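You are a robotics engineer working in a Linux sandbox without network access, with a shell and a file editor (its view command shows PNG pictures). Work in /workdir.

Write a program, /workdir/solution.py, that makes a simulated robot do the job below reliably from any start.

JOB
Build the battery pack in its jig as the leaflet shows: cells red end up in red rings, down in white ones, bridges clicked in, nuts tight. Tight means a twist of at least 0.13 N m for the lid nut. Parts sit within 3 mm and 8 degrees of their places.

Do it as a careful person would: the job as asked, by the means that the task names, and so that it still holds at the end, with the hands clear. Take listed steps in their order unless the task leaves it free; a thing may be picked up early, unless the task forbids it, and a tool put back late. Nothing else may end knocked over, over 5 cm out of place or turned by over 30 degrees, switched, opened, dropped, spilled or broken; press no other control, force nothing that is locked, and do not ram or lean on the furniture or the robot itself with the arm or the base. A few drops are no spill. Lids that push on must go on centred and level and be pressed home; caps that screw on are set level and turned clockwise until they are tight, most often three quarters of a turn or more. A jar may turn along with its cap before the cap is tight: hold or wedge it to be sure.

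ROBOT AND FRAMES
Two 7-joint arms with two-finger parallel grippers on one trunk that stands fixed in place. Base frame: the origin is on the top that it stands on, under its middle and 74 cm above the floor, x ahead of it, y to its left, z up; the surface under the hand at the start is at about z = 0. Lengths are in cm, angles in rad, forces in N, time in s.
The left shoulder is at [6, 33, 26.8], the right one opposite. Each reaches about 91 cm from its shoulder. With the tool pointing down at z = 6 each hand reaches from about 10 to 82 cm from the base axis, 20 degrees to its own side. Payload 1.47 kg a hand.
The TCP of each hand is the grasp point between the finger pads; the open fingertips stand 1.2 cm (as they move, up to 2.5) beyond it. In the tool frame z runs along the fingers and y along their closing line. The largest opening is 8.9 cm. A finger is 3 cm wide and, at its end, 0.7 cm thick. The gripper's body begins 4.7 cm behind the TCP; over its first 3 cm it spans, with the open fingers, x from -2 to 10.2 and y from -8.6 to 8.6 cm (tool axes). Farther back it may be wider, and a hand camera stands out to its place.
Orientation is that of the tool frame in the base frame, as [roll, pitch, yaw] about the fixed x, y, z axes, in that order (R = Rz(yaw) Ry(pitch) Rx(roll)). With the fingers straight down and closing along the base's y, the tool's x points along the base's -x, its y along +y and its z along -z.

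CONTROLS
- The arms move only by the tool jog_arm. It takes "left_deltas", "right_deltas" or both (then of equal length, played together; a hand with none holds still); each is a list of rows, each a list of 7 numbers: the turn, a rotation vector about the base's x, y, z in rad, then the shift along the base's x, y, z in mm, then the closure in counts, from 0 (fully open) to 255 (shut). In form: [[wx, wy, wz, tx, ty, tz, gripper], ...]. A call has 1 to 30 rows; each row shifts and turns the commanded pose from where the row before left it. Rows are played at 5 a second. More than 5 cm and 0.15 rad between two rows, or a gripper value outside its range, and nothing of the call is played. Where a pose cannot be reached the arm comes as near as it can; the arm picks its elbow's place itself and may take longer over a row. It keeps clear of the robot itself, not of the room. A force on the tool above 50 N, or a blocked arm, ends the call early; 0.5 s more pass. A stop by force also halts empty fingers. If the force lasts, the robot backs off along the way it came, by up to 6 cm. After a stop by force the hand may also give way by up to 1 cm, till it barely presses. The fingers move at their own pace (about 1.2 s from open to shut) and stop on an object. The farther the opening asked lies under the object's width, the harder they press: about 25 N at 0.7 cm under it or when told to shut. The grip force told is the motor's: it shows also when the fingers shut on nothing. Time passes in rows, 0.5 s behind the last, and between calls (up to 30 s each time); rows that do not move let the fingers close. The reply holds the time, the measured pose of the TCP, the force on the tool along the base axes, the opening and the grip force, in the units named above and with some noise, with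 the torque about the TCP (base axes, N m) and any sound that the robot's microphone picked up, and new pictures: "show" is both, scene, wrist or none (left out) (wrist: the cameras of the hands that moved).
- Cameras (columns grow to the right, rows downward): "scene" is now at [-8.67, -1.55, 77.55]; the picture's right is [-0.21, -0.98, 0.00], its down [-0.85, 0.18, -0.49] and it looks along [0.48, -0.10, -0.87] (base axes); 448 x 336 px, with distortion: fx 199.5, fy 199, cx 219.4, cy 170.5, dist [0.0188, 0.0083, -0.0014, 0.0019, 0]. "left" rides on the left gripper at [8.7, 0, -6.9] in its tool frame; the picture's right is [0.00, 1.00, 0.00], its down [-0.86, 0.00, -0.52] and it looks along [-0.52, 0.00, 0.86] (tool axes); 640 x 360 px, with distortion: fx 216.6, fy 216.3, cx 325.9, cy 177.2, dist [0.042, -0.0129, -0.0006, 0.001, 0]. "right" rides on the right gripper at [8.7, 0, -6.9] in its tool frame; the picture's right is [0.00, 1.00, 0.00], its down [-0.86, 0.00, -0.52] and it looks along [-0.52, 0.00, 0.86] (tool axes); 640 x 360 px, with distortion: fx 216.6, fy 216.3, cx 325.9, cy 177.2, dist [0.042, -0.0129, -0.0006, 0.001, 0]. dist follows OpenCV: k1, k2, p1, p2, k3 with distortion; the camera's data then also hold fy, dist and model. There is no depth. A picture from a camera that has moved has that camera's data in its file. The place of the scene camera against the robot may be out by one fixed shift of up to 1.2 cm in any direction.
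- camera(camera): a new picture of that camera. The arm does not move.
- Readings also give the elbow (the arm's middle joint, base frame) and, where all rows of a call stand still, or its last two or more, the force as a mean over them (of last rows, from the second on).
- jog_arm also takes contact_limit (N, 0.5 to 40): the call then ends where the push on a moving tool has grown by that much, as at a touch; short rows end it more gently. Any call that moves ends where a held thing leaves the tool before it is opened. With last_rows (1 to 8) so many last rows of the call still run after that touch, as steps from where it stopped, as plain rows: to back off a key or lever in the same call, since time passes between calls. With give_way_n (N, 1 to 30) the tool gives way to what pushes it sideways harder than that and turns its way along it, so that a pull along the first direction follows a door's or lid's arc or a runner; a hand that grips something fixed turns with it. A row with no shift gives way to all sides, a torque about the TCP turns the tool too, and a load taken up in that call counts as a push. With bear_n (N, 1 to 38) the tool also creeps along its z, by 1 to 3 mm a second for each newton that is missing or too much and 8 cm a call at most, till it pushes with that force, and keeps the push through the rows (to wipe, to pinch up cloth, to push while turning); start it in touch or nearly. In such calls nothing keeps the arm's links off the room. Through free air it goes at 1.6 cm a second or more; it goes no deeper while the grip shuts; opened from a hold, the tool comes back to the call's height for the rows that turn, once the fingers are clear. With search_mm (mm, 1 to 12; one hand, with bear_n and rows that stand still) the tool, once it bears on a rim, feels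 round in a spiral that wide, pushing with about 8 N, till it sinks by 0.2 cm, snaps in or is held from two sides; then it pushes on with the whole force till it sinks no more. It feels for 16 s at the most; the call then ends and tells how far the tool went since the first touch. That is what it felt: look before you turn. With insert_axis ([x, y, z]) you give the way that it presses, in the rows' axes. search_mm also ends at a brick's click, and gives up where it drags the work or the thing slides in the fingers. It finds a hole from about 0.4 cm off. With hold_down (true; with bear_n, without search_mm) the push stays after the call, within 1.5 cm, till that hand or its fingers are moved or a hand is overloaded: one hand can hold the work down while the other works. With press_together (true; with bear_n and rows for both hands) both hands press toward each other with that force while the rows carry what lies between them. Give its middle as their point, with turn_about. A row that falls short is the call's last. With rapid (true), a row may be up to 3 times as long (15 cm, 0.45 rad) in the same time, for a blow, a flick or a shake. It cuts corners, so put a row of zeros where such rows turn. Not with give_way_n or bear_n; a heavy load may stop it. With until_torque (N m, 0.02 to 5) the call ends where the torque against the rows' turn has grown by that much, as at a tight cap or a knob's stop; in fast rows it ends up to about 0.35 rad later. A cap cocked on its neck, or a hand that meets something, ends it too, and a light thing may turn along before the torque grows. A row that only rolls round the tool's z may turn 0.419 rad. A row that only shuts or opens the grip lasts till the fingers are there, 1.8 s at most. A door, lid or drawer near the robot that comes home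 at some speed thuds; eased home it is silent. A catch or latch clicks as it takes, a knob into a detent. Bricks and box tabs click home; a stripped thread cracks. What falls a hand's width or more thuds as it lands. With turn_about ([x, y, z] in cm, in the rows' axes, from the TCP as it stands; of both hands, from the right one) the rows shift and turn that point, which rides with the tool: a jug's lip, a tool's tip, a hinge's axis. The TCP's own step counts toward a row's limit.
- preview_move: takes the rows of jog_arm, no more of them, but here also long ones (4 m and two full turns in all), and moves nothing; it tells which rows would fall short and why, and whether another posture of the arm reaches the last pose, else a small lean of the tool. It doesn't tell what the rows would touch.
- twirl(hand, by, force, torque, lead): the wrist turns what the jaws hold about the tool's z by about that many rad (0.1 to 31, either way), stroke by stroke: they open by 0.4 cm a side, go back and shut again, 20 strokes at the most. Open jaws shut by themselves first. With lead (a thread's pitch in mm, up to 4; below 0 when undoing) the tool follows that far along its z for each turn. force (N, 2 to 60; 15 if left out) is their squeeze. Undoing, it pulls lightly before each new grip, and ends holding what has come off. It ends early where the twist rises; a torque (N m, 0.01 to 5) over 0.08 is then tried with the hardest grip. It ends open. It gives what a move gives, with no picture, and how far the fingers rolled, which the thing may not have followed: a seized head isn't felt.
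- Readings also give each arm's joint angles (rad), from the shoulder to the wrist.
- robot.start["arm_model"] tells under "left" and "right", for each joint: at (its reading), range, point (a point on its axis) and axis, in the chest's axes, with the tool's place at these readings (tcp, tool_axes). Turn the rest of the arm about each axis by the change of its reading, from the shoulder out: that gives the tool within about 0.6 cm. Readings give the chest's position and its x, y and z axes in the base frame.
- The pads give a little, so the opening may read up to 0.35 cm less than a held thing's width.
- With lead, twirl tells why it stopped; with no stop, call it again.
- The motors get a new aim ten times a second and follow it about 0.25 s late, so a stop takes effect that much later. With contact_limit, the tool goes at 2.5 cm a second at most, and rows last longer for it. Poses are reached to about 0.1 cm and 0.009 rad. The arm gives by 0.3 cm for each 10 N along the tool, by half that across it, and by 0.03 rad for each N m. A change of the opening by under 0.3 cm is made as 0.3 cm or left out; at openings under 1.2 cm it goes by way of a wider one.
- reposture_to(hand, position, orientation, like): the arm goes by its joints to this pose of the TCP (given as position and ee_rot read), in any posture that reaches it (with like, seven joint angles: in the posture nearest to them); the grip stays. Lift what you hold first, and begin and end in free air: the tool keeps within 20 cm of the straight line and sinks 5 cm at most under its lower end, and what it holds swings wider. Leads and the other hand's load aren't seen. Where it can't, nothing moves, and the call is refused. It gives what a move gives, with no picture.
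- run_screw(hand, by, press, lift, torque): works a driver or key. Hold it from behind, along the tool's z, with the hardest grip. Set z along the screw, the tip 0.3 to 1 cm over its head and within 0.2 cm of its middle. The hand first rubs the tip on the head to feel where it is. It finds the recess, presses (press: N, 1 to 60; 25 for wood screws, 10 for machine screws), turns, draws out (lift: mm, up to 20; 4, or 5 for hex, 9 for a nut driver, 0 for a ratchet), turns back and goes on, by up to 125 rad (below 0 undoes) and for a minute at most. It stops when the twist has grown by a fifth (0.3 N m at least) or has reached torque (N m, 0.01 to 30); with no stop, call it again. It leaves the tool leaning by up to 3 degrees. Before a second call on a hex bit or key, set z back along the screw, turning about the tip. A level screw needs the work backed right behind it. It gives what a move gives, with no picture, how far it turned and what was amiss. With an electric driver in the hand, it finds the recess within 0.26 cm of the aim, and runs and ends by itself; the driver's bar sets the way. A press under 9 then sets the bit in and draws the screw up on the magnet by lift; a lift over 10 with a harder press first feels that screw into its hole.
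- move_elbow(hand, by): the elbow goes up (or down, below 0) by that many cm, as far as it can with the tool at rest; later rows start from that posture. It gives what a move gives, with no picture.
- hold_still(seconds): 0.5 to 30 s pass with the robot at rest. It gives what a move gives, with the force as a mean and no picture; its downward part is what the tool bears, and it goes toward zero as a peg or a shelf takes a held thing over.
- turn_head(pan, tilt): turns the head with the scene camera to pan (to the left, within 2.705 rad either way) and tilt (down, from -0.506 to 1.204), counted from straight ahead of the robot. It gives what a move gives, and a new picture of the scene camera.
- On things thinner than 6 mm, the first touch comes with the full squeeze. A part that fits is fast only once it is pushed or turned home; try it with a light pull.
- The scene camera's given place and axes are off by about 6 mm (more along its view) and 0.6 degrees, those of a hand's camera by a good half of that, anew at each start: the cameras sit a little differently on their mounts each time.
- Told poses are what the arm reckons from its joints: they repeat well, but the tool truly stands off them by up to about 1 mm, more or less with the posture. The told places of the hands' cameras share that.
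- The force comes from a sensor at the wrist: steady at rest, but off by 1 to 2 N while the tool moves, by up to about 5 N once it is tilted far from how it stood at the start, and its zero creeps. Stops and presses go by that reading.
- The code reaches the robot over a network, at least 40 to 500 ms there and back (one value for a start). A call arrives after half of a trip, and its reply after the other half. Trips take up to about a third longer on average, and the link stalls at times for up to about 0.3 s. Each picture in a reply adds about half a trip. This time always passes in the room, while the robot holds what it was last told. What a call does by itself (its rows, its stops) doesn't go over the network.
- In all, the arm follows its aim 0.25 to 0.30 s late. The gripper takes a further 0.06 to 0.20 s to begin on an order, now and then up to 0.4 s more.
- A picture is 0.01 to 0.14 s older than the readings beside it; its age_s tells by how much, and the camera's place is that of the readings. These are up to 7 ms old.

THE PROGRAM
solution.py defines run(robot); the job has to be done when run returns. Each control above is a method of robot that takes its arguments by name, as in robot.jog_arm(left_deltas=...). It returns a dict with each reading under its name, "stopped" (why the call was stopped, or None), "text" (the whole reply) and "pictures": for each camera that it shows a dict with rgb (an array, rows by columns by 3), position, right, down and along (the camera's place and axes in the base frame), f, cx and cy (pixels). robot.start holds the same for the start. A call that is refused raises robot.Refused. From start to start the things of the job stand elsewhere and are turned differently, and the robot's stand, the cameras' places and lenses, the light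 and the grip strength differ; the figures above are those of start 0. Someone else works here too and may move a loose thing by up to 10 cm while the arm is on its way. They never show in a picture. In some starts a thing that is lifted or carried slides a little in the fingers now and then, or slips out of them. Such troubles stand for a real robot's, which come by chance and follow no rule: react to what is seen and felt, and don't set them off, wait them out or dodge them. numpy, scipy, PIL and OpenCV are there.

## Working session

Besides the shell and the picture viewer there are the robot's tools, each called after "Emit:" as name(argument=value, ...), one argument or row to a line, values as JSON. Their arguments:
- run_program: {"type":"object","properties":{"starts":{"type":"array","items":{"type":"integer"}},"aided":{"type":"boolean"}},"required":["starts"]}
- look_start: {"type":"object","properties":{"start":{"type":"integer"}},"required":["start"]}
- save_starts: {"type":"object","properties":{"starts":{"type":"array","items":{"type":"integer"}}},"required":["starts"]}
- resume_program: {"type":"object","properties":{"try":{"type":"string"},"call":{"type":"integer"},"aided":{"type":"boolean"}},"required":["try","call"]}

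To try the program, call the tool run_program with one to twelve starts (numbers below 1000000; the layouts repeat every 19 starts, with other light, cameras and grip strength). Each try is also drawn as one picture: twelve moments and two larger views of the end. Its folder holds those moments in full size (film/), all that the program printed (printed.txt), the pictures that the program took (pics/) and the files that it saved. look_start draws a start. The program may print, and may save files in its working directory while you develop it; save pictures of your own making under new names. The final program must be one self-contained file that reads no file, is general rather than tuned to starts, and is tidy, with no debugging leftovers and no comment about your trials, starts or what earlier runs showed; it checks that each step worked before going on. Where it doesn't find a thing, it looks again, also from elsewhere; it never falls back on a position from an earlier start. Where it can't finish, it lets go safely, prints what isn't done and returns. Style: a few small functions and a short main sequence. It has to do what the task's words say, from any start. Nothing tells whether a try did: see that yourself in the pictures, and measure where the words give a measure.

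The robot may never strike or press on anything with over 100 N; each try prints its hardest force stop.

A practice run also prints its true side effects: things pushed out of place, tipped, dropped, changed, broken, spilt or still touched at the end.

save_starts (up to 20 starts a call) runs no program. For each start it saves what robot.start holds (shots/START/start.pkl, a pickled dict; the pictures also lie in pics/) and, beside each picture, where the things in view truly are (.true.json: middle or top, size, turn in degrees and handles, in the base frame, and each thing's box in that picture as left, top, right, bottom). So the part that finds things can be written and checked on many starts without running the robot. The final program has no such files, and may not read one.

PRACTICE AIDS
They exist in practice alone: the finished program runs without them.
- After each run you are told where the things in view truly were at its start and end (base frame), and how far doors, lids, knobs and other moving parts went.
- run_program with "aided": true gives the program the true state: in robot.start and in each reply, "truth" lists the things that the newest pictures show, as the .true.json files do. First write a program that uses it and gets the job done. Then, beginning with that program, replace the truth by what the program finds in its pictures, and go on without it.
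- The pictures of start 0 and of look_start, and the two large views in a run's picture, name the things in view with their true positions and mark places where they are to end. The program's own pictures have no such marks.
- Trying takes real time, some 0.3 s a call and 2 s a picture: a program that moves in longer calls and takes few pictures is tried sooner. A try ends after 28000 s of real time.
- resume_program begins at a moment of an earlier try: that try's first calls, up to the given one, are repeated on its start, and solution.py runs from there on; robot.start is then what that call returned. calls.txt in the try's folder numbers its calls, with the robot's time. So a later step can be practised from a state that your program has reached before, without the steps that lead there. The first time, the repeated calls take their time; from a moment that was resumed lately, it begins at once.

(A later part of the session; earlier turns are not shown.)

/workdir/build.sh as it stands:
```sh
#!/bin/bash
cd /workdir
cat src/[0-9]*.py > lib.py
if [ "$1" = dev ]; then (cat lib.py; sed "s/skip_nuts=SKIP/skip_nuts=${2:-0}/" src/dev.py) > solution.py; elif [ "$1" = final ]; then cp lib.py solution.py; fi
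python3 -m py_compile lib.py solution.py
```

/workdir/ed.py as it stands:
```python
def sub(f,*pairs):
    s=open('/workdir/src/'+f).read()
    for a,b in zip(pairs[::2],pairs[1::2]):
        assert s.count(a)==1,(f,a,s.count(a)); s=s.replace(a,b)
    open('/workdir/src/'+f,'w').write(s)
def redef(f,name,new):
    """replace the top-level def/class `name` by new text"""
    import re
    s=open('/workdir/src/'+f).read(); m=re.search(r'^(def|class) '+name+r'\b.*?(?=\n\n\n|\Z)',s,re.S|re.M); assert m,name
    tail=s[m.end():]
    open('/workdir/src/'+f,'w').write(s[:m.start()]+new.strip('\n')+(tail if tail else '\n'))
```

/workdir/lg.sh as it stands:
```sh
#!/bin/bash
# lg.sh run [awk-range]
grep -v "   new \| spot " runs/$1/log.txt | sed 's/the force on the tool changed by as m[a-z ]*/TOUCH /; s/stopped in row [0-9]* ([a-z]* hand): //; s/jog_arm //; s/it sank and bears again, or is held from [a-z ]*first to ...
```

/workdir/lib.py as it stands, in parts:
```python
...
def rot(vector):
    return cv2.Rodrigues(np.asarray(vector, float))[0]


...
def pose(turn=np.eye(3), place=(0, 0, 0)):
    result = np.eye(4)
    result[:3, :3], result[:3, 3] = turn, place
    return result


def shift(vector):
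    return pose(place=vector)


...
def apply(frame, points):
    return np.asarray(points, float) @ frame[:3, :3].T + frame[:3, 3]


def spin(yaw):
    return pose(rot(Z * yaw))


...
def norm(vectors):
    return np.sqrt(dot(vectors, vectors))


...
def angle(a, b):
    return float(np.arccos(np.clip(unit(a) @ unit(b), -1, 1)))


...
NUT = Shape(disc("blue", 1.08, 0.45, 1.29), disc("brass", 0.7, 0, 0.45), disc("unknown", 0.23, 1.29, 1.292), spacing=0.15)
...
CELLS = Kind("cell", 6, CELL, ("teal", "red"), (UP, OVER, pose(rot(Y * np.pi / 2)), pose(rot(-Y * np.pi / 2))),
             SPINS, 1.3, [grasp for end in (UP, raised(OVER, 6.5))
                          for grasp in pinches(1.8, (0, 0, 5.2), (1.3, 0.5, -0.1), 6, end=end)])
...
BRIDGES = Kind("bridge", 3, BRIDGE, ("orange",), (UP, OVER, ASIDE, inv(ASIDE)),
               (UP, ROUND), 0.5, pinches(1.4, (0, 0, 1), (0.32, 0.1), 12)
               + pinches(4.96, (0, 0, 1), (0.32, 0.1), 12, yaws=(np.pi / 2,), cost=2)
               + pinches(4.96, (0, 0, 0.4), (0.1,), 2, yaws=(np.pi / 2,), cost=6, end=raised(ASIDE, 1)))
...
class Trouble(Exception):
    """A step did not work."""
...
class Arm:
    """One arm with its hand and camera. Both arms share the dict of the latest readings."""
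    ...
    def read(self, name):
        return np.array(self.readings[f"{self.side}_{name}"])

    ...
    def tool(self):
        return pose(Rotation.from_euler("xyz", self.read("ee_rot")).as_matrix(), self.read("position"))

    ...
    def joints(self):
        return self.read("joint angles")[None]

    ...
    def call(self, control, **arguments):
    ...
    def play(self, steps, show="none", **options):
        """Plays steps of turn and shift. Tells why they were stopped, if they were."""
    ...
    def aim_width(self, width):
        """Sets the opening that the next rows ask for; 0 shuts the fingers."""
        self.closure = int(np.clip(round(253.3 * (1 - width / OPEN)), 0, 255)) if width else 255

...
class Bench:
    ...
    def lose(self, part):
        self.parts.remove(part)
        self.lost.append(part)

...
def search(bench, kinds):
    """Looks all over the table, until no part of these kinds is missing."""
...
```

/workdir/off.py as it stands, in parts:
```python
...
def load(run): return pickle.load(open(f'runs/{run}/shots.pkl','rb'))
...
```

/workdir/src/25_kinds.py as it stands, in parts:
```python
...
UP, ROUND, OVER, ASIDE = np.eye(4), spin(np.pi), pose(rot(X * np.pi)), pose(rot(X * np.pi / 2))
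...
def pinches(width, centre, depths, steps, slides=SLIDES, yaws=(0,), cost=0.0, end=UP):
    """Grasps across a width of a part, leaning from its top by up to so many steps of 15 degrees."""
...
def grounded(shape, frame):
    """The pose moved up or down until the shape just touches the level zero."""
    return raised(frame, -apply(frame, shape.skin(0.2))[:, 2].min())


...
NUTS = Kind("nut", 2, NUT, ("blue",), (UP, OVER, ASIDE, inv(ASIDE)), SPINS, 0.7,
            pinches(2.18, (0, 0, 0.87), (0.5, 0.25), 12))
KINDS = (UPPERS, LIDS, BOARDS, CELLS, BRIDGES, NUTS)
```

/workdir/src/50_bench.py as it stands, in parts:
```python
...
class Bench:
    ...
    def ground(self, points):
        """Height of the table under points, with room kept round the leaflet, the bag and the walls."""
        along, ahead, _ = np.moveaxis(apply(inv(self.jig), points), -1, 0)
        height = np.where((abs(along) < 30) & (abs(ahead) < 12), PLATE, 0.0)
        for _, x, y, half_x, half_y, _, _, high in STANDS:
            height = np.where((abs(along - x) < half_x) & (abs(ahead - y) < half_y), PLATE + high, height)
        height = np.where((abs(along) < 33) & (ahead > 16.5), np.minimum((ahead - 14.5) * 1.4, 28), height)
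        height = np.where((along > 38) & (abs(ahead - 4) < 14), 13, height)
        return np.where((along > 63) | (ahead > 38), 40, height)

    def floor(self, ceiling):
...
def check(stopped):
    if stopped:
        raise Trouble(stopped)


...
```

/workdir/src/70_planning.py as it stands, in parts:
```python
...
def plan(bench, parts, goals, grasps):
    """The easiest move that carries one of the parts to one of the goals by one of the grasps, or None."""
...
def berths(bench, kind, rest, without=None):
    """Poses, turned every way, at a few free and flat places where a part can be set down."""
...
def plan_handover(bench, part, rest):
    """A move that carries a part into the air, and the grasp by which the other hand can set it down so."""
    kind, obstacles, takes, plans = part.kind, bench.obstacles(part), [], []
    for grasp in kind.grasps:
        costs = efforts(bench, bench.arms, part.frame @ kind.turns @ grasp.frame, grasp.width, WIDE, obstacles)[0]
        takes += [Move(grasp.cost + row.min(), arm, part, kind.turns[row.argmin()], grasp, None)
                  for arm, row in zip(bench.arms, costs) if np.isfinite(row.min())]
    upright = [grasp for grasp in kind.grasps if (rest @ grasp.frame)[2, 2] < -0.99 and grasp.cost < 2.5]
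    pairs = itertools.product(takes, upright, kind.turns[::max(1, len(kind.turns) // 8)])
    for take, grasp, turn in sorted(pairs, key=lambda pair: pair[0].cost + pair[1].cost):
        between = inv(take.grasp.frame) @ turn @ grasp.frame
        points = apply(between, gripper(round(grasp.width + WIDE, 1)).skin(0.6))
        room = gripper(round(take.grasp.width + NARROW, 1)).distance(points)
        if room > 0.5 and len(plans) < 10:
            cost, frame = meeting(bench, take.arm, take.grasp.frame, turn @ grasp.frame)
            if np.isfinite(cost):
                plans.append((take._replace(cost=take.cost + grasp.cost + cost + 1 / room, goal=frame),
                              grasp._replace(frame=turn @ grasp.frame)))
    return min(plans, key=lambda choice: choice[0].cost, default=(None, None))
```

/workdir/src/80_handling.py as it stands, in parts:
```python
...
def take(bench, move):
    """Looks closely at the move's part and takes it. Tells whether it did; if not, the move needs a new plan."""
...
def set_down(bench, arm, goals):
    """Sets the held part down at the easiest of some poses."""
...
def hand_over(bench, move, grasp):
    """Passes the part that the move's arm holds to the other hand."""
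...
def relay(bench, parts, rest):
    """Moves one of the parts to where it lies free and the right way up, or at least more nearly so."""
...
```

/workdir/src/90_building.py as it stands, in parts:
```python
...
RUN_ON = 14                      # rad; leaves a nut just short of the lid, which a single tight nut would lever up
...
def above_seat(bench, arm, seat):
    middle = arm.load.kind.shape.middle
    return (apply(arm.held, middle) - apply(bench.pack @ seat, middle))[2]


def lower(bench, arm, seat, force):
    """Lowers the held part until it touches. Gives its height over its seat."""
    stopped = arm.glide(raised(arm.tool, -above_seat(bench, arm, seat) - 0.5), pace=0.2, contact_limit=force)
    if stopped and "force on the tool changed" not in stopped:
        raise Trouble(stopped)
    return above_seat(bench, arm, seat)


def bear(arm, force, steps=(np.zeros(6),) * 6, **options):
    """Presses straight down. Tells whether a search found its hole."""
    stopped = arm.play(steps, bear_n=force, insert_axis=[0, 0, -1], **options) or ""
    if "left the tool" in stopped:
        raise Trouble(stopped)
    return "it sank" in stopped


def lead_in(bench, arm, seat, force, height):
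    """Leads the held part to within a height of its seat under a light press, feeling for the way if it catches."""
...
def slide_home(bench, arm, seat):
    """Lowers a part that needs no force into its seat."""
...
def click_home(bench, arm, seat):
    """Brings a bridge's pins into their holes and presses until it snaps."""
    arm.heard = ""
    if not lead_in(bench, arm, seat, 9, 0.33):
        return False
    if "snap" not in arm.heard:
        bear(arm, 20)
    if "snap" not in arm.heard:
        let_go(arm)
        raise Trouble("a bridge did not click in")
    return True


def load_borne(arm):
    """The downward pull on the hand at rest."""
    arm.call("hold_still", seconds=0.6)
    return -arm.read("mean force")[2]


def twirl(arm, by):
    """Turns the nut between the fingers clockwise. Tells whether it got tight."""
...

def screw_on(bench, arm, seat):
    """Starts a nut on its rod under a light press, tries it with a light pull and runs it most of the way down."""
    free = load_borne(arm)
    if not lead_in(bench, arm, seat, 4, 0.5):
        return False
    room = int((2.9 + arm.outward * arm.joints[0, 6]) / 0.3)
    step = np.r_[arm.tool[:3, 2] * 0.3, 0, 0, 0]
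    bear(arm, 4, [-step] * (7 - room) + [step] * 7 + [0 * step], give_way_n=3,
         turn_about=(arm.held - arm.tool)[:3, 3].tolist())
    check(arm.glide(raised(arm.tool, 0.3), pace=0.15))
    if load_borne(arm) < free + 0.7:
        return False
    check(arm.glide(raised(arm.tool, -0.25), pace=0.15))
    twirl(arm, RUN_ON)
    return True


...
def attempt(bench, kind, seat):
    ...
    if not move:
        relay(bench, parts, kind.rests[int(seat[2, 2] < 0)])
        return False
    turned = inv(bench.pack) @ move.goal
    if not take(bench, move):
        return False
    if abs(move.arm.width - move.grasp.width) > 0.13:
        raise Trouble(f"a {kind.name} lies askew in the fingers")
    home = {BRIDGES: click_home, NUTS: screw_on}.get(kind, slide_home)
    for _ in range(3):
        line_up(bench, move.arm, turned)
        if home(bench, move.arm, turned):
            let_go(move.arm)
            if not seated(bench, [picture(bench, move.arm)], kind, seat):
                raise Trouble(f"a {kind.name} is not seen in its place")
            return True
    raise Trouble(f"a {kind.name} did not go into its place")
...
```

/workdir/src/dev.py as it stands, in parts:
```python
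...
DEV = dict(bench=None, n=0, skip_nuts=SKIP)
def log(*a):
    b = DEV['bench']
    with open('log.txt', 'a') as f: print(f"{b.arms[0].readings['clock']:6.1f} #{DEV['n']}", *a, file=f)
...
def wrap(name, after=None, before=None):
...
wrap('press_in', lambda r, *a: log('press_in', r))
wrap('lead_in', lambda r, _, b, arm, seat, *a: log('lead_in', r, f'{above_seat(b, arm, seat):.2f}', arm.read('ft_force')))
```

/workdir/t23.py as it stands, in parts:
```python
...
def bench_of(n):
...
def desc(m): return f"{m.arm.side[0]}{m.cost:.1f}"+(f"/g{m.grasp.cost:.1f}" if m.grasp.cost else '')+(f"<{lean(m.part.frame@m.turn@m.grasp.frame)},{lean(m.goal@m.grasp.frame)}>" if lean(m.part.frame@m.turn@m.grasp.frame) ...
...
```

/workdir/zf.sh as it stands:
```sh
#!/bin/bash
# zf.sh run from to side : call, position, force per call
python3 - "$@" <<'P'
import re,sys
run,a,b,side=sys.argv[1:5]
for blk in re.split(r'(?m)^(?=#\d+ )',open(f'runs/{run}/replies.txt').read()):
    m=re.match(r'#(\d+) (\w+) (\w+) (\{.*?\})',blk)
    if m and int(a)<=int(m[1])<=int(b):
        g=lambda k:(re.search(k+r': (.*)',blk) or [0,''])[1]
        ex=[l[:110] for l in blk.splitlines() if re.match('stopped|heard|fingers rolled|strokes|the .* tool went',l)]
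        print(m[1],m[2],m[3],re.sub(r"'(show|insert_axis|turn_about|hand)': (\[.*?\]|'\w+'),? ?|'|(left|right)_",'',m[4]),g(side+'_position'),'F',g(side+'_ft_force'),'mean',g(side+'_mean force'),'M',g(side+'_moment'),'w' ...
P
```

View /workdir/v/a.png

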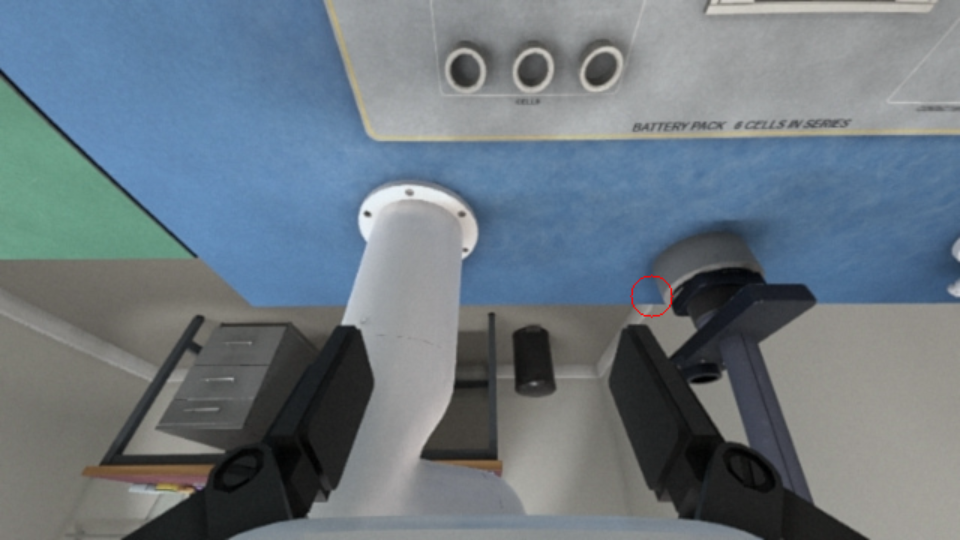

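```bash
cd /workdir && cat > /tmp/e.py <<'E'
from ed import *
redef('src/90_building.py','lead_in','''def lead_in(bench, arm, seat, force=9, height=0.55):
    """Leads the held part to within a height of its seat under a light press, feeling for the way if it catches."""
    for options in ({}, dict(search_mm=5)):
        if lower(bench, arm, seat, 0.7 * force) < height:
            return True
        sank = bear(arm, force, **options)
        if sank or above_seat(bench, arm, seat) < height:
            return True
    return False
''')
import re
s=open('src/90_building.py').read()
s=re.sub(r'def slide_home.*?\n\n\n','',s,flags=re.S,count=1)
open('src/90_building.py','w').write(s)
sub('src/90_building.py','.get(kind, slide_home)','.get(kind, lead_in)',
'''    if not lead_in(bench, arm, seat, 9, 0.33):
        return False
    if "snap" not in arm.heard:
        bear(arm, 20)
''','''    if not lead_in(bench, arm, seat, height=0.33):
        return False
    for force in (22, 28):
        if "snap" not in arm.heard:
            bear(arm, force)
''')
redef('src/90_building.py','screw_on','''def holds_fast(arm, free):
    """Whether the held part resists a light pull. The pull grows by steps, until it is felt or the part comes away."""
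    step, start = np.r_[0, 0, 0, 0.15 * Z], arm.tool
    for _ in range(15):
        check(arm.play([step]))
        if load_borne(arm) > free + 1:
            check(arm.play([-step]))
            return True
        if (arm.tool - start)[2, 3] > 0.9:
            break
    return False


def screw_on(bench, arm, seat):
    """Starts a nut on its rod under a light press, tries it with a light pull and runs it most of the way down."""
    free = load_borne(arm)
    if lead_in(bench, arm, seat, 4, 0.5):
        room = int((2.9 + arm.outward * arm.joints[0, 6]) / 0.3)
        step = np.r_[arm.tool[:3, 2] * 0.3, 0, 0, 0]
        bear(arm, 4, [-step] * (7 - room) + [step] * 7 + [0 * step], give_way_n=3,
             turn_about=(arm.held - arm.tool)[:3, 3].tolist())
    if not holds_fast(arm, free):
        return False
    twirl(arm, RUN_ON)
    return True
''')
sub('src/50_bench.py','''        height = np.where((along > 38) & (abs(ahead - 4) < 14), 13, height)
''','''        height = np.where((along > 38) & (abs(ahead - 4) < 14), 13, height)
        height = np.where((points[..., 0] < -4) | (norm(points[..., :2]) < 6), 3, height)
''','room kept round the leaflet, the bag and the walls','room kept round the leaflet, the bag, the mast and the walls')
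sub('src/dev.py',"wrap('lead_in', lambda r, _, b, arm, seat, *a: log(","wrap('lead_in', lambda r, _, b, arm, seat, *a, **k: log(")
E
PYTHONPATH=. python3 /tmp/e.py && ./build.sh && sed -n '/^def lead_in/,/^def reach_into/p' src/90_building.py | head -30; cat ed.py; ./lg.sh 018_start85 | head -70
```

```text
def sub(f,*pairs):
    s=open('/workdir/src/'+f).read()
    for a,b in zip(pairs[::2],pairs[1::2]):
        assert s.count(a)==1,(f,a,s.count(a)); s=s.replace(a,b)
    open('/workdir/src/'+f,'w').write(s)
def redef(f,name,new):
    """replace the top-level def/class `name` by new text"""
    import re
    s=open('/workdir/src/'+f).read(); m=re.search(r'^(def|class) '+name+r'\b.*?(?=\n\n\n|\Z)',s,re.S|re.M); assert m,name
    tail=s[m.end():]
    open('/workdir/src/'+f,'w').write(s[:m.start()]+new.strip('\n')+(tail if tail else '\n'))
 8.4 #2 left reposture_to {} None [26.46 64.74 40.13] F [-0.2 -0.3 0.2] w 8.89
 23.4 #7 right reposture_to {} None [ 21.63 -12.66 21.18] F [0. 0.2 0.1] w 8.89
 25.1 #8 calibrate right True [28.51 -4.5 ] -90.12 [ 0.18 -0.18 -0.86] [-0.21 -0.09 0.35]
 31.8 #10 right reposture_to {} None [ 42.71 -42.28 40.1 ] F [0.1 0. 0.1] w 8.89
 41.9 #13 left reposture_to {} None [21.52 2.56 21.2 ] F [ 0. 0.1 -0.3] w 8.89
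 48.1 #15 calibrate left True [28.43 -4.63] -90.30 [ 0.08 -0.3 -0.45] [-0.19 -0.22 0.72]
 48.1 #15 search
 48.1 #15 plan left cost 0.4 g0.0 w1.8 lean 0,0 yaw 45,30 from [27.81 12.4 4.05]
 69.2 #16 refresh True [0.06 0.02] [0.32, 0.33, 0.8, 0.79] cell [27.81 12.34 4.05] t0 y-89.5 err [ 0.01 -0.16 -0.05] t0 y-90.0
 75.3 #19 grip 1.79
 79.6 #21 inspect [-0.02 0.14 -0. ] [ 0.2 -0.24 -0. ] [0.59, 0.56, 0.25, 0.21] cell [26.82 -2.16 16.73] t0 y-150.2 err [ 0.02 -0.16 -0.07] t1 y-106.0
 87.0 #24 line_up pack [28.45 -4.65] -90.30 0.78 resid [ 0.01 -0.03]
 90.3 #25 left {'cl': 7} TOUCH [26.59 -1.95 7.64] F [-0.5 0.2 0.9] w 1.79
 90.3 #25 lower -0.03
 93.4 #27 SEATED True 0.82 0.8 cell [26.71 -2.04 4.45] t0 y-90.3 err [-0.09 -0.14 -0.05] t0 y-106.0
 93.4 #27 plan left cost 0.8 g0.0 w1.8 lean 0,0 yaw 90,90 from [27.83 16.89 4.05]
 97.2 #28 refresh True [0.17 0.02] [0.78, 0.82, 0.82, 0.8] cell [27.82 16.71 4.05] t180 y-90.7 err [ 0.02 -0.29 -0.05] t180 y-90.0
 105.6 #33 grip 1.79
 110.3 #35 inspect [-0.01 0.07 0. ] [-0.03 0.3 -0. ] [0.7, 0.7, 0.67, 0.26] cell [26.73 -4.66 16.77] t180 y-90.3 err [ 0.03 -0.36 -0.03] t180 y-90.0
 116.5 #37 line_up pack [28.47 -4.65] -90.24 0.75 resid [-0.05 0.02]
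 119.7 #38 left {'cl': 7} TOUCH [26.69 -4.61 7.67] F [-0.6 -0.8 1.1] w 1.79
 119.7 #38 lower 0.03
 122.8 #40 SEATED True 0.76 0.84 cell [26.72 -4.65 4.45] t180 y-90.2 err [-0.08 -0.25 -0.05] t180 y-89.0
 122.8 #40 plan left cost 0.8 g0.0 w1.8 lean 0,0 yaw 90,90 from [22.29 12.42 4.05]
 126.1 #41 refresh True [0.06 0.02] [0.75, 0.76, 0.79, 0.79] cell [22.35 12.4 4.05] t0 y-89.0 err [ 0.05 -0.1 -0.05] t0 y-90.0
 134.2 #46 grip 1.79
 138.9 #48 inspect [-0.01 -0.01 0. ] [ 0.06 -0.03 -0. ] [0.7, 0.71, 0.32, 0.26] cell [26.75 -7.33 16.81] t0 y-90.0 err [ 0.05 -0.13 0.01] t0 y-91.0
 145.2 #50 line_up pack [28.49 -4.59] -90.44 0.73 resid [-0. 0.]
 148.4 #51 left {'cl': 7} TOUCH [26.65 -7.19 7.66] F [-0.1 0.1 0.7] w 1.79
 148.4 #51 lower 0.03
 151.7 #53 SEATED True 0.79 0.78 cell [26.72 -7.18 4.45] t0 y-90.4 err [-0.08 -0.08 -0.05] t0 y-92.0
 151.7 #53 plan left cost 0.6 g0.0 w1.8 lean 0,0 yaw -15,-15 from [22.27 7.94 4.05]
 156.5 #54 refresh True [0.13 0.01] [0.73, 0.79, 0.81, 0.78] cell [22.15 7.89 4.05] t180 y-91.1 err [-0.15 -0.11 -0.05] t180 y-90.0
 162.8 #57 grip 1.85
 167.1 #59 inspect [-0. 0.09 0. ] [ 0.04 -0.36 0. ] [0.61, 0.62, 0.31, 0.27] cell [30.24 -2.03 16.68] t179 y164.5 err [-0.16 -0.13 -0.02] t180 y-89.0
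 173.4 #61 line_up pack [28.37 -4.58] -90.29 0.72 resid [-0.02 0.02]
 175.7 #62 left {'cl': 7} TOUCH [30.12 -1.86 8.67] F [-0.7 0.1 0.4] w 1.85
 175.7 #62 lower 1.12
 178.6 #63 left {'bear_n': 9, 'search_mm': 5} SANK: [-0.04, 0.12, -1.12] [30.08 -1.74 7.56] F [-0.5 -0.6 1.4] w 1.85
 179.9 #64 left {'cl': 7} TOUCH [30.12 -1.77 7.56] F [-0.4 0.1 1.4] w 1.85
 179.9 #64 lower 0.01
 183.2 #66 SEATED True 0.68 0.93 cell [30.13 -1.99 4.45] t180 y-90.3 err [-0.17 -0.19 -0.05] t180 y-88.0
 183.2 #66 plan right cost 3.6 g0.3 w1.8 lean 15,15 yaw -61,-90 from [ 7.58 18.11 3.25]
 193.0 #68 left reposture_to {} None [26.46 64.87 40.02] F [-0.1 0. -0.1] w 2.39
 200.7 #69 refresh True [0.1 0.02] [0.72, 0.68, 0.84, 0.84] cell [ 7.49 18.09 3.25] t0 y-0.0 err [-0.01 0.09 -0.05] t0 y131.0
 207.1 #72 grip 1.85
 212.4 #74 inspect [ 0.05 -0.01 -0.01] [ 0.07 0.62 -0.04] [0.65, 0.3, 0.26, 0.25] cell [30.07 -4.6 16.81] t1 y89.7 err [-0.03 0.1 0.01] t0 y100.0
 221.9 #79 line_up pack [28.53 -4.4 ] -90.19 0.66 resid [0.07 0.02]
 225.3 #80 right {'cl': 7} TOUCH [30.28 -4.84 7.6 ] F [ 0.1 -0.7 1.2] w 1.85
 225.3 #80 lower -0.02
 228.8 #82 SEATED True 0.81 0.83 cell [30.28 -4.4 4.45] t0 y-90.2 err [-0.02 -0. -0.05] t0 y101.0
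 228.8 #82 plan right cost 1.2 g0.0 w1.8 lean 0,0 yaw -46,-90 from [27.8 7.98 4.05]
 232.0 #83 refresh True [0.17 0.01] [0.23, 0.22, 0.23, 0.22] cell [27.73 8.13 4.05] t180 y-90.9 err [-0.07 0.13 -0.05] t180 y-90.0
 240.8 #88 grip 1.79
 245.5 #90 inspect [-0.04 0.02 0. ] [-0.02 1.05 0. ] [0.67, 0.66, 0.61, 0.35] cell [30.24 -6.99 16.75] t179 y89.8 err [-0.06 0.11 -0.05] t180 y-134.0
 251.9 #92 line_up pack [28.5 -4.44] -90.09 0.62 resid [0.02 0.01]
 255.2 #93 right {'cl': 7} TOUCH [30.26 -7.09 7.55] F [-0.2 0. 1. ] w 1.79
 255.2 #93 lower -0.01
 258.2 #95 SEATED True 0.57 0.83 cell [30.25 -7.04 4.45] t180 y-90.1 err [-0.05 0.06 -0.05] t180 y-134.0
 258.2 #95 plan right cost 1.5 g0.0 w6.05 lean 0,0 yaw -97,-90 from [38.81 12.67 2.05]
 261.6 #96 refresh True [0.1 0. ] [0.62, 0.57, 0.86, 0.86] upper holder [38.8 12.78 2.05] t0 y83.3 err [-0. -0.02 -0.05] t0 y84.0
 269.0 #100 grip 6.08
 274.1 #102 inspect [-0.08 -0. 0. ] [0.04 0.01 0.12] [0.79, 0.79, 0.17, 0.19] upper holder [21.47 -4.37 14.99] t0 y89.7 err [-0.03 0.03 -0.01] t0 y90.0
 277.4 #104 line_up pack [28.5 -4.45] -90.02 0.64 resid [-0.06 -0.02]
 284.3 #105 right {'cl': 7} TOUCH [28.54 -4.45 9.03] F [ 0.3 -0.4 0.4] w 6.08
 284.3 #105 lower -0.01
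 287.6 #107 SEATED True 0.83 0.98 upper holder [28.5 -4.45 7.95] t0 y-90.0 err [ 0. -0.05 -0.05] t0 y90.0
 287.6 #107 plan right cost 3.8 g2.0 w4.96 lean 0,0 yaw -6,-90 from [22.75 -3.22 1.5 ]
 294.0 #108 refresh True [0. 0.] [0.17, 0.19, 0.64, 0.83] bridge [22.75 -3.22 1.5 ] t0 y83.6 err [-0.05 -0.02 0. ] t0 y174.0
 299.9 #110 grip 4.99Traceback (most recent call last):
  File "/tmp/e.py", line 2, in <module>
    redef('src/90_building.py','lead_in','''def lead_in(bench, arm, seat, force=9, height=0.55):
    ~~~~~^^^^^^^^^^^^^^^^^^^^^^^^^^^^^^^^^^^^^^^^^^^^^^^^^^^^^^^^^^^^^^^^^^^^^^^^^^^^^^^^^^^^^^^
        """Leads the held part to within a height of its seat under a light press, feeling for the way if it catches."""
        ^^^^^^^^^^^^^^^^^^^^^^^^^^^^^^^^^^^^^^^^^^^^^^^^^^^^^^^^^^^^^^^^^^^^^^^^^^^^^^^^^^^^^^^^^^^^^^^^^^^^^^^^^^^^^^^^
    ...<6 lines>...
        return False
        ^^^^^^^^^^^^
    ''')
    ^^^^
  File "/workdir/ed.py", line 9, in redef
    s=open('/workdir/src/'+f).read(); m=re.search(r'^(def|class) '+name+r'\b.*?(?=\n\n\n|\Z)',s,re.S|re.M); assert m,name
      ~~~~^^^^^^^^^^^^^^^^^^^
FileNotFoundError: [Errno 2] No such file or directory: '/workdir/src/src/90_building.py'
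```

```bash
cd /workdir && sed -i "s#redef('src/#redef('#; s#sub('src/#sub('#" /tmp/e.py && PYTHONPATH=. python3 /tmp/e.py && ./build.sh && python3 -c "import lib" && grep -c slide_home lib.py
```

```text
0
```

```bash
cd /workdir && grep -H "left the tool" runs/01[4-8]*/log.txt | grep jog_arm | cut -c1-200; echo; grep -c " grip " runs/01[4-8]*/log.txt | awk -F: '{s+=$2} END {print s, "grips in", NR}'; grep -H " inspect \[" runs/01[4-8]*/log.txt | python3 -c "
import sys,re
for l in sys.stdin:
    v=[float(x) for x in re.search(r'inspect \[(.*?)\]',l)[1].split()]
    if abs(v[2])>.2 or abs(v[0])>.3: print(l[:170].rstrip())"
```

```text
runs/015_start59/log.txt: 604.7 #197     right jog_arm {} stopped in row 5 (right hand): the held thing left the tool; the comma [ 35.59 -24.67  16.01] F [0.2 0.3 0. ] w 2.84
runs/015_start61/log.txt: 474.4 #157     left jog_arm {'bear_n': 9, 'search_mm': 5} stopped in row 6 (left hand): the held thing left the tool; the comman the left tool went since the first touch: [0.
runs/015_start61/log.txt: 610.0 #192     left jog_arm {} stopped in row 4 (left hand): the held thing left the tool; the comman [ 36.58 -11.41   5.31] F [-0.3 -1.2  0.2] w 4.25
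runs/015_start67/log.txt: 198.8 #69     left jog_arm {} stopped in row 11 (left hand): the held thing left the tool; the comma heard: thud [30.09  5.81 22.55] F [0.3 0.4 0. ] w 0.0
runs/018_start80/log.txt: 561.2 #221     left jog_arm {} stopped in row 9 (left hand): the held thing left the tool; the comman [37.31 -6.41 16.33] F [-0.2  0.4 -0.3] w 0.0

296 grips in 22
runs/015_start61/log.txt: 461.0 #154 inspect [-0.    0.16  0.57] [0.02 0.04 0.19] [0.33, 0.42, 0.27, 0.19] bridge [28.44  2.87 13.64] t0 y179.5 err [-0.16 -0.13 -0.46] t7
runs/016_start57/log.txt: 145.7 #50 inspect [-0.01  0.04 -0.48] [ 0.   -0.09  0.  ] [0.32, 0.16, 0.19, 0.1] nut [33.73  0.67 14.68] t0 y-119.6 err [ 0.33  0.17 -0.02] t15
runs/016_start57/log.txt: 166.3 #58 inspect [-0.02 -0.01 -0.51] [-0.01 -0.08  0.  ] [0.66, 0.14, 0.17, 0.11] nut [33.58  0.67 14.84] t3 y-120.0 err [0.38 0.17 0.24] t4 y-
runs/016_start57/log.txt: 212.5 #78 inspect [-0.02 -0.01 -0.51] [-0.    0.16  0.  ] [0.58, 0.15, 0.2, 0.15] nut [33.78  0.5  15.33] t0 y-119.7 err [0.48 0.3  0.33] t5 y-4
```

```bash
cd /workdir && ./lg.sh 015_start59 | awk '/#19[0-9] /{f=1} /#22[0-9] /{f=0} f' | cut -c1-190; echo; ./lg.sh 015_start67 | awk '/#6[5-9] /{f=1} /#9[0-9] /{f=0} f' | cut -c1-190; echo; ./lg.sh 015_start61 | awk '/#18[5-9] /{f=1} /#21[0-9] /{f=0} f' | cut -c1-190
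```

```text
 590.8 #190 refresh True [0.04 0. ] [0.59, 0.72, 0.89, 0.89] lid [ 36.46 -26.51 1.5 ] t0 y-89.8 err [-0.04 -0.01 0. ] t0 y-90.0
 601.0 #195 grip 5.6
 604.7 #197 right {} the held thing left the tool; the comma [ 35.59 -24.67 16.01] F [0.2 0.3 0. ] w 2.84
 604.7 #197 travel TROUBLE the held thing left the tool; the commanded pose is now the measured one
 604.7 #197 line_up TROUBLE the held thing left the tool; the commanded pose is now the measured one
 604.7 #197 attempt TROUBLE the held thing left the tool; the commanded pose is now the measured one
 604.7 #197 regain
 604.7 #197 recover
 631.0 #203 SEATED False 0.18 0.03 lid [28.49 -9.5 10.1 ] t0 y-90.3 err [-7.71 17. 8.6 ] t0 y-90.0
 631.0 #203 search
 631.0 #203 plan right cost 1.9 g0.0 w5.6 lean 0,0 yaw 91,90 from [ 36.25 -26.49 1.5 ]
 639.0 #204 refresh True [0.06 0. ] [0.79, 0.79, 0.86, 0.84] lid [ 36.19 -26.48 1.5 ] t0 y-89.6 err [-0.01 0.02 0. ] t0 y-90.0
 649.2 #209 grip 5.6
 654.6 #211 inspect [-0.01 -0.01 -0. ] [ 0.11 -0.02 0.06] [0.64, 0.64, 0.27, 0.2] lid [21.39 -9.5 14.37] t0 y-90.3 err [-0.01 -0. -0.03] t1 y-90.0
 658.6 #213 line_up pack [28.55 -9.45] -90.08 0.57 resid [-0.02 0.01]
 663.3 #214 right {'cl': 7} TOUCH [28.58 -9.43 11.78] F [0.4 0.2 1.1] w 5.6
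 663.3 #214 lower 0.01
 666.9 #216 SEATED True 0.86 0.98 lid [28.55 -9.45 10.1 ] t0 y-90.1 err [-0.05 -0.05 0. ] t0 y-90.0
 666.9 #216 plan right cost 1.3 g0.0 w2.2 lean 0,0 yaw 59,60 from [34.64 -1.31 1.45]
 671.5 #217 refresh True [0.13 0.01] [0.57, 0.86, 0.95, 0.95] nut [34.61 -1.18 1.45] t0 y-0.2 err [ 0.01 0.02 -0.05] t0 y-77.0

 194.8 #67 grip 1.82
 198.8 #69 left {} the held thing left the tool; the comma heard: thud [30.09 5.81 22.55] F [0.3 0.4 0. ] w 0.0
 198.8 #69 travel TROUBLE the held thing left the tool; the commanded pose is now the measured one
 198.8 #69 line_up TROUBLE the held thing left the tool; the commanded pose is now the measured one
 198.8 #69 attempt TROUBLE the held thing left the tool; the commanded pose is now the measured one
 198.8 #69 regain
 198.8 #69 recover
 215.9 #74 SEATED False 0.22 0.06 cell [30.41 -4.46 4.45] t0 y-89.9 err [ 0.21 -2.66 -0.05] t180 y-82.0
 215.9 #74 search
 215.9 #74 plan None
 215.9 #74 plan left cost 13.1 g6.1 w1.8 lean 33,60 yaw -64,90 from [31.93 7.11 1.69]
 224.8 #75 refresh True [0.05 0. ] [0.86, 0.87, 0.9, 0.9] cell [31.96 7.07 1.69] t90 y124.2 err [ 0.16 -0.03 -0.01] t90 y-146.0
 231.1 #78 grip 1.85
 232.5 #79 set_down
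 243.9 #82 left {'cl': 4} TOUCH [37.63 7.74 6.69] F [-0.2 0.8 0.5] w 1.85
 247.3 #84 regain
 247.3 #84 recover
 248.5 #85 plan left cost 1.2 g0.0 w1.8 lean 0,0 yaw 105,90 from [37.66 10.54 4.05]
 252.1 #86 refresh True [0.39 0.01] [0.9, 0.9, 0.85, 0.85] cell [38.04 10.61 4.05] t0 y-90.5 err [ 0.24 0.01 -0.05] t0 y57.0

 593.0 #185 left {'cl': 7} TOUCH [28.52 4.5 12.66] F [-0.8 -1.1 1.6] w 1.39
 593.0 #185 lower 0.47
 596.6 #187 SEATED True 0.83 0.94 board [28.47 5.56 10.3 ] t0 y-89.5 err [-0.03 -0.14 -0.2 ] t2 y-90.0
 596.6 #187 plan left cost 1.4 g0.0 w5.6 lean 0,0 yaw 90,90 from [ 36.5 -11.53 1.5 ]
 601.1 #188 refresh True [0.12 0. ] [0.56, 0.83, 0.86, 0.85] lid [ 36.5 -11.41 1.5 ] t0 y-89.8 err [-0. 0.09 0. ] t0 y-90.0
 608.5 #191 grip 5.61
 610.0 #192 left {} the held thing left the tool; the comman [ 36.58 -11.41 5.31] F [-0.3 -1.2 0.2] w 4.25
 610.0 #192 attempt TROUBLE the held thing left the tool; the commanded pose is now the measured one
 610.0 #192 regain
 610.0 #192 recover
 631.8 #198 left reposture_to {} None [22.94 5.56 23.17] F [-0.4 -1. -0.3] w 8.84
 633.5 #199 SEATED False 0.22 0.03 lid [28.47 5.56 10.1 ] t0 y-89.5 err [-7.93 17.06 8.6 ] t0 y-90.0
 633.5 #199 search
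 633.5 #199 plan left cost 1.5 g0.0 w5.6 lean 0,0 yaw -90,-90 from [ 36.37 -11.49 1.5 ]
 640.1 #200 refresh True [0.07 0. ] [0.79, 0.79, 0.84, 0.84] lid [ 36.3 -11.48 1.5 ] t0 y-90.2 err [-0.1 0.02 0. ] t0 y-90.0
 645.7 #202 grip 5.61
 650.7 #204 inspect [-0.03 0.07 -0. ] [ 0.05 0.13 -0.18] [0.74, 0.74, 0.25, 0.19] lid [21.37 5.54 14.26] t0 y-89.5 err [-0.13 0.04 0.06] t0 y-90.0
 653.2 #205 line_up pack [28.45 5.74] -89.50 0.44 resid [ 0.07 -0.01]
 657.2 #206 left {'cl': 7} TOUCH [28.61 5.67 12.15] F [-1.8 -2.3 1.2] w 5.61
 657.2 #206 lower 0.35
 660.6 #208 SEATED True 0.87 0.97 lid [28.45 5.74 10.1 ] t0 y-89.5 err [-0.15 0.14 -0.2 ] t2 y-90.0
 660.6 #208 plan left cost 1.5 g0.0 w2.2 lean 0,0 yaw -15,-15 from [34.75 -0.72 1.45]
 666.5 #209 refresh True [0.07 0.01] [0.44, 0.87, 0.92, 0.91] nut [34.77 -0.66 1.45] t0 y0.4 err [-0.03 0.04 -0.05] t0 y75.0
```

```bash
cd /workdir && cat > /tmp/e.py <<'E'
from ed import *
sub('25_kinds.py','''            pinches(2.18, (0, 0, 0.87), (0.5, 0.25), 12))''','''            pinches(2.18, (0, 0, 0.87), (0.5, 0.25, 0.1), 6)
            + pinches(1.4, (0, 0, -0.2), (0.15,), 0, slides=(0,), cost=6, end=OVER)
            + pinches(1.4, (0, -1.15, 0), (0.4,), 0, slides=(0,), yaws=(-np.pi / 2, np.pi / 2), cost=6, end=ASIDE))''')
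sub('70_planning.py','if room > 0.5 and len(plans) < 10:','if room > 0.35 and len(plans) < 10:')
E
PYTHONPATH=. python3 /tmp/e.py && ./build.sh && cat > t32.py <<'E'
from t23 import *
b=bench_of(4); b.parts=[p for p in b.parts if p.kind is NUTS][:1]; p=b.parts[0]
for tilt in (0.75,np.pi/2,np.pi):
  for place,yaw in (((38,-3,.8),0.3),((20,12,.8),2),((14,-8,0),-1),((44,-20,0),1)):
    p.frame=shift(place)@spin(yaw)@grounded(NUT,pose(rot(Y*tilt))); t=time.time(); out=None
    m=plan(b,[p],berths(b,NUTS,UP,p),NUTS.grasps)
    if m: out=desc(m)
    else:
        m,g=plan_handover(b,p,UP); out=m and ('HO',desc(m),round(g.cost,1),m.grasp.width)
    print(round(tilt,2),place,out,round(time.time()-t,1))
E
OMP_NUM_THREADS=1 python3 t32.py
```

```text
0.75 (38, -3, 0.8) r6.8/g3.8<13,30> 2.6
0.75 (20, 12, 0.8) r8.0/g3.8<13,30> 3.7
0.75 (14, -8, 0) l8.1/g4.5<29,15> 2.9
0.75 (44, -20, 0) None 1.2
1.57 (38, -3, 0.8) ('HO', 'l11.1/g6.0<0,45>', np.float64(2.4), 1.4) 8.1
1.57 (20, 12, 0.8) ('HO', 'r11.1/g6.0<0,45>', np.float64(2.4), 1.4) 7.5
1.57 (14, -8, 0) ('HO', 'l11.3/g6.0<0,45>', np.float64(2.4), 1.4) 2.6
1.57 (44, -20, 0) None 0.5
3.14 (38, -3, 0.8) ('HO', 'l11.8/g6.0<0,90>', np.float64(2.4), 1.4) 0.9
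3.14 (20, 12, 0.8) ('HO', 'r11.8/g6.0<0,90>', np.float64(2.4), 1.4) 1.0
3.14 (14, -8, 0) ('HO', 'l11.9/g6.0<0,90>', np.float64(2.4), 1.4) 0.7
3.14 (44, -20, 0) None 0.0
```

```bash
cd /workdir && cat > /tmp/e.py <<'E'
from ed import *
redef('80_handling.py','relay','''def relay(bench, parts, rest):
    """Moves one of the parts to where it lies free and the right way up, or else at least free."""
    part = min(parts, key=lambda part: angle(part.frame[2, :3], rest[2, :3]))
    kind = part.kind
    move, grasp = plan(bench, [part], berths(bench, kind, rest, part), kind.grasps), None
    if not move:
        move, grasp = plan_handover(bench, part, rest)
    if not move:
        rest = grounded(kind.shape, pose(part.frame[:3, :3]))
        move = plan(bench, [part], berths(bench, kind, rest, part), kind.grasps)
    if not move:
        bench.lose(part)
        raise Trouble(f"there is no way to take a {kind.name}")
    if take(bench, move):
        if grasp:
            hand_over(bench, move, grasp)
        set_down(bench, move.arm.other if grasp else move.arm, berths(bench, kind, rest))
''')
s=open('src/dev.py').read()
s+='''
import os, re, random
START = int(re.search(r'start(\\d+)', os.getcwd())[1]) if 'start' in os.getcwd() else 0
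if 1000 <= START < 2000:
    RNG = random.Random(START); _play = Arm.play; DEV['drop'] = None; DEV['dropped'] = -1
    def arm_drop(r, _, arm, kind, *a):
        n = len(DEV['bench'].built)
        DEV['drop'] = RNG.randint(2, 26) if DEV['dropped'] != n and RNG.random() < (0.12 if kind is CELLS else 0.35 if kind is BRIDGES else 0.8) else None
    wrap('grip', arm_drop)
    def play(self, steps, show='none', **o):
        steps = list(steps)
        if self.load and DEV['drop'] is not None and not self.other.load:
            if o: DEV['drop'] = None
            elif DEV['drop'] < len(steps):
                k, DEV['drop'], DEV['dropped'] = DEV['drop'], None, len(DEV['bench'].built)
                if k: _play(self, steps[:k])
                log('CHAOS drop', self.load.kind.name, apply(self.held, self.load.kind.shape.middle))
                self.aim_width(self.width + 0.6); _play(self, (steps[k:] + [np.zeros(6)] * 3)[:3]); self.aim_width(0); _play(self, [np.zeros(6)] * 2)
                return 'the held thing left the tool'
            else: DEV['drop'] -= len(steps)
        return _play(self, steps, show, **o)
    Arm.play = play
'''
open('src/dev.py','w').write(s)
E
PYTHONPATH=. python3 /tmp/e.py && ./build.sh && ./build.sh dev 0 && python3 -c "import solution"; python3 -c "print([(n,n%19) for n in range(1007,1026)])"
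```

```text
[(1007, 0), (1008, 1), (1009, 2), (1010, 3), (1011, 4), (1012, 5), (1013, 6), (1014, 7), (1015, 8), (1016, 9), (1017, 10), (1018, 11), (1019, 12), (1020, 13), (1021, 14), (1022, 15), (1023, 16), (1024, 17), (1025, 18)]
```

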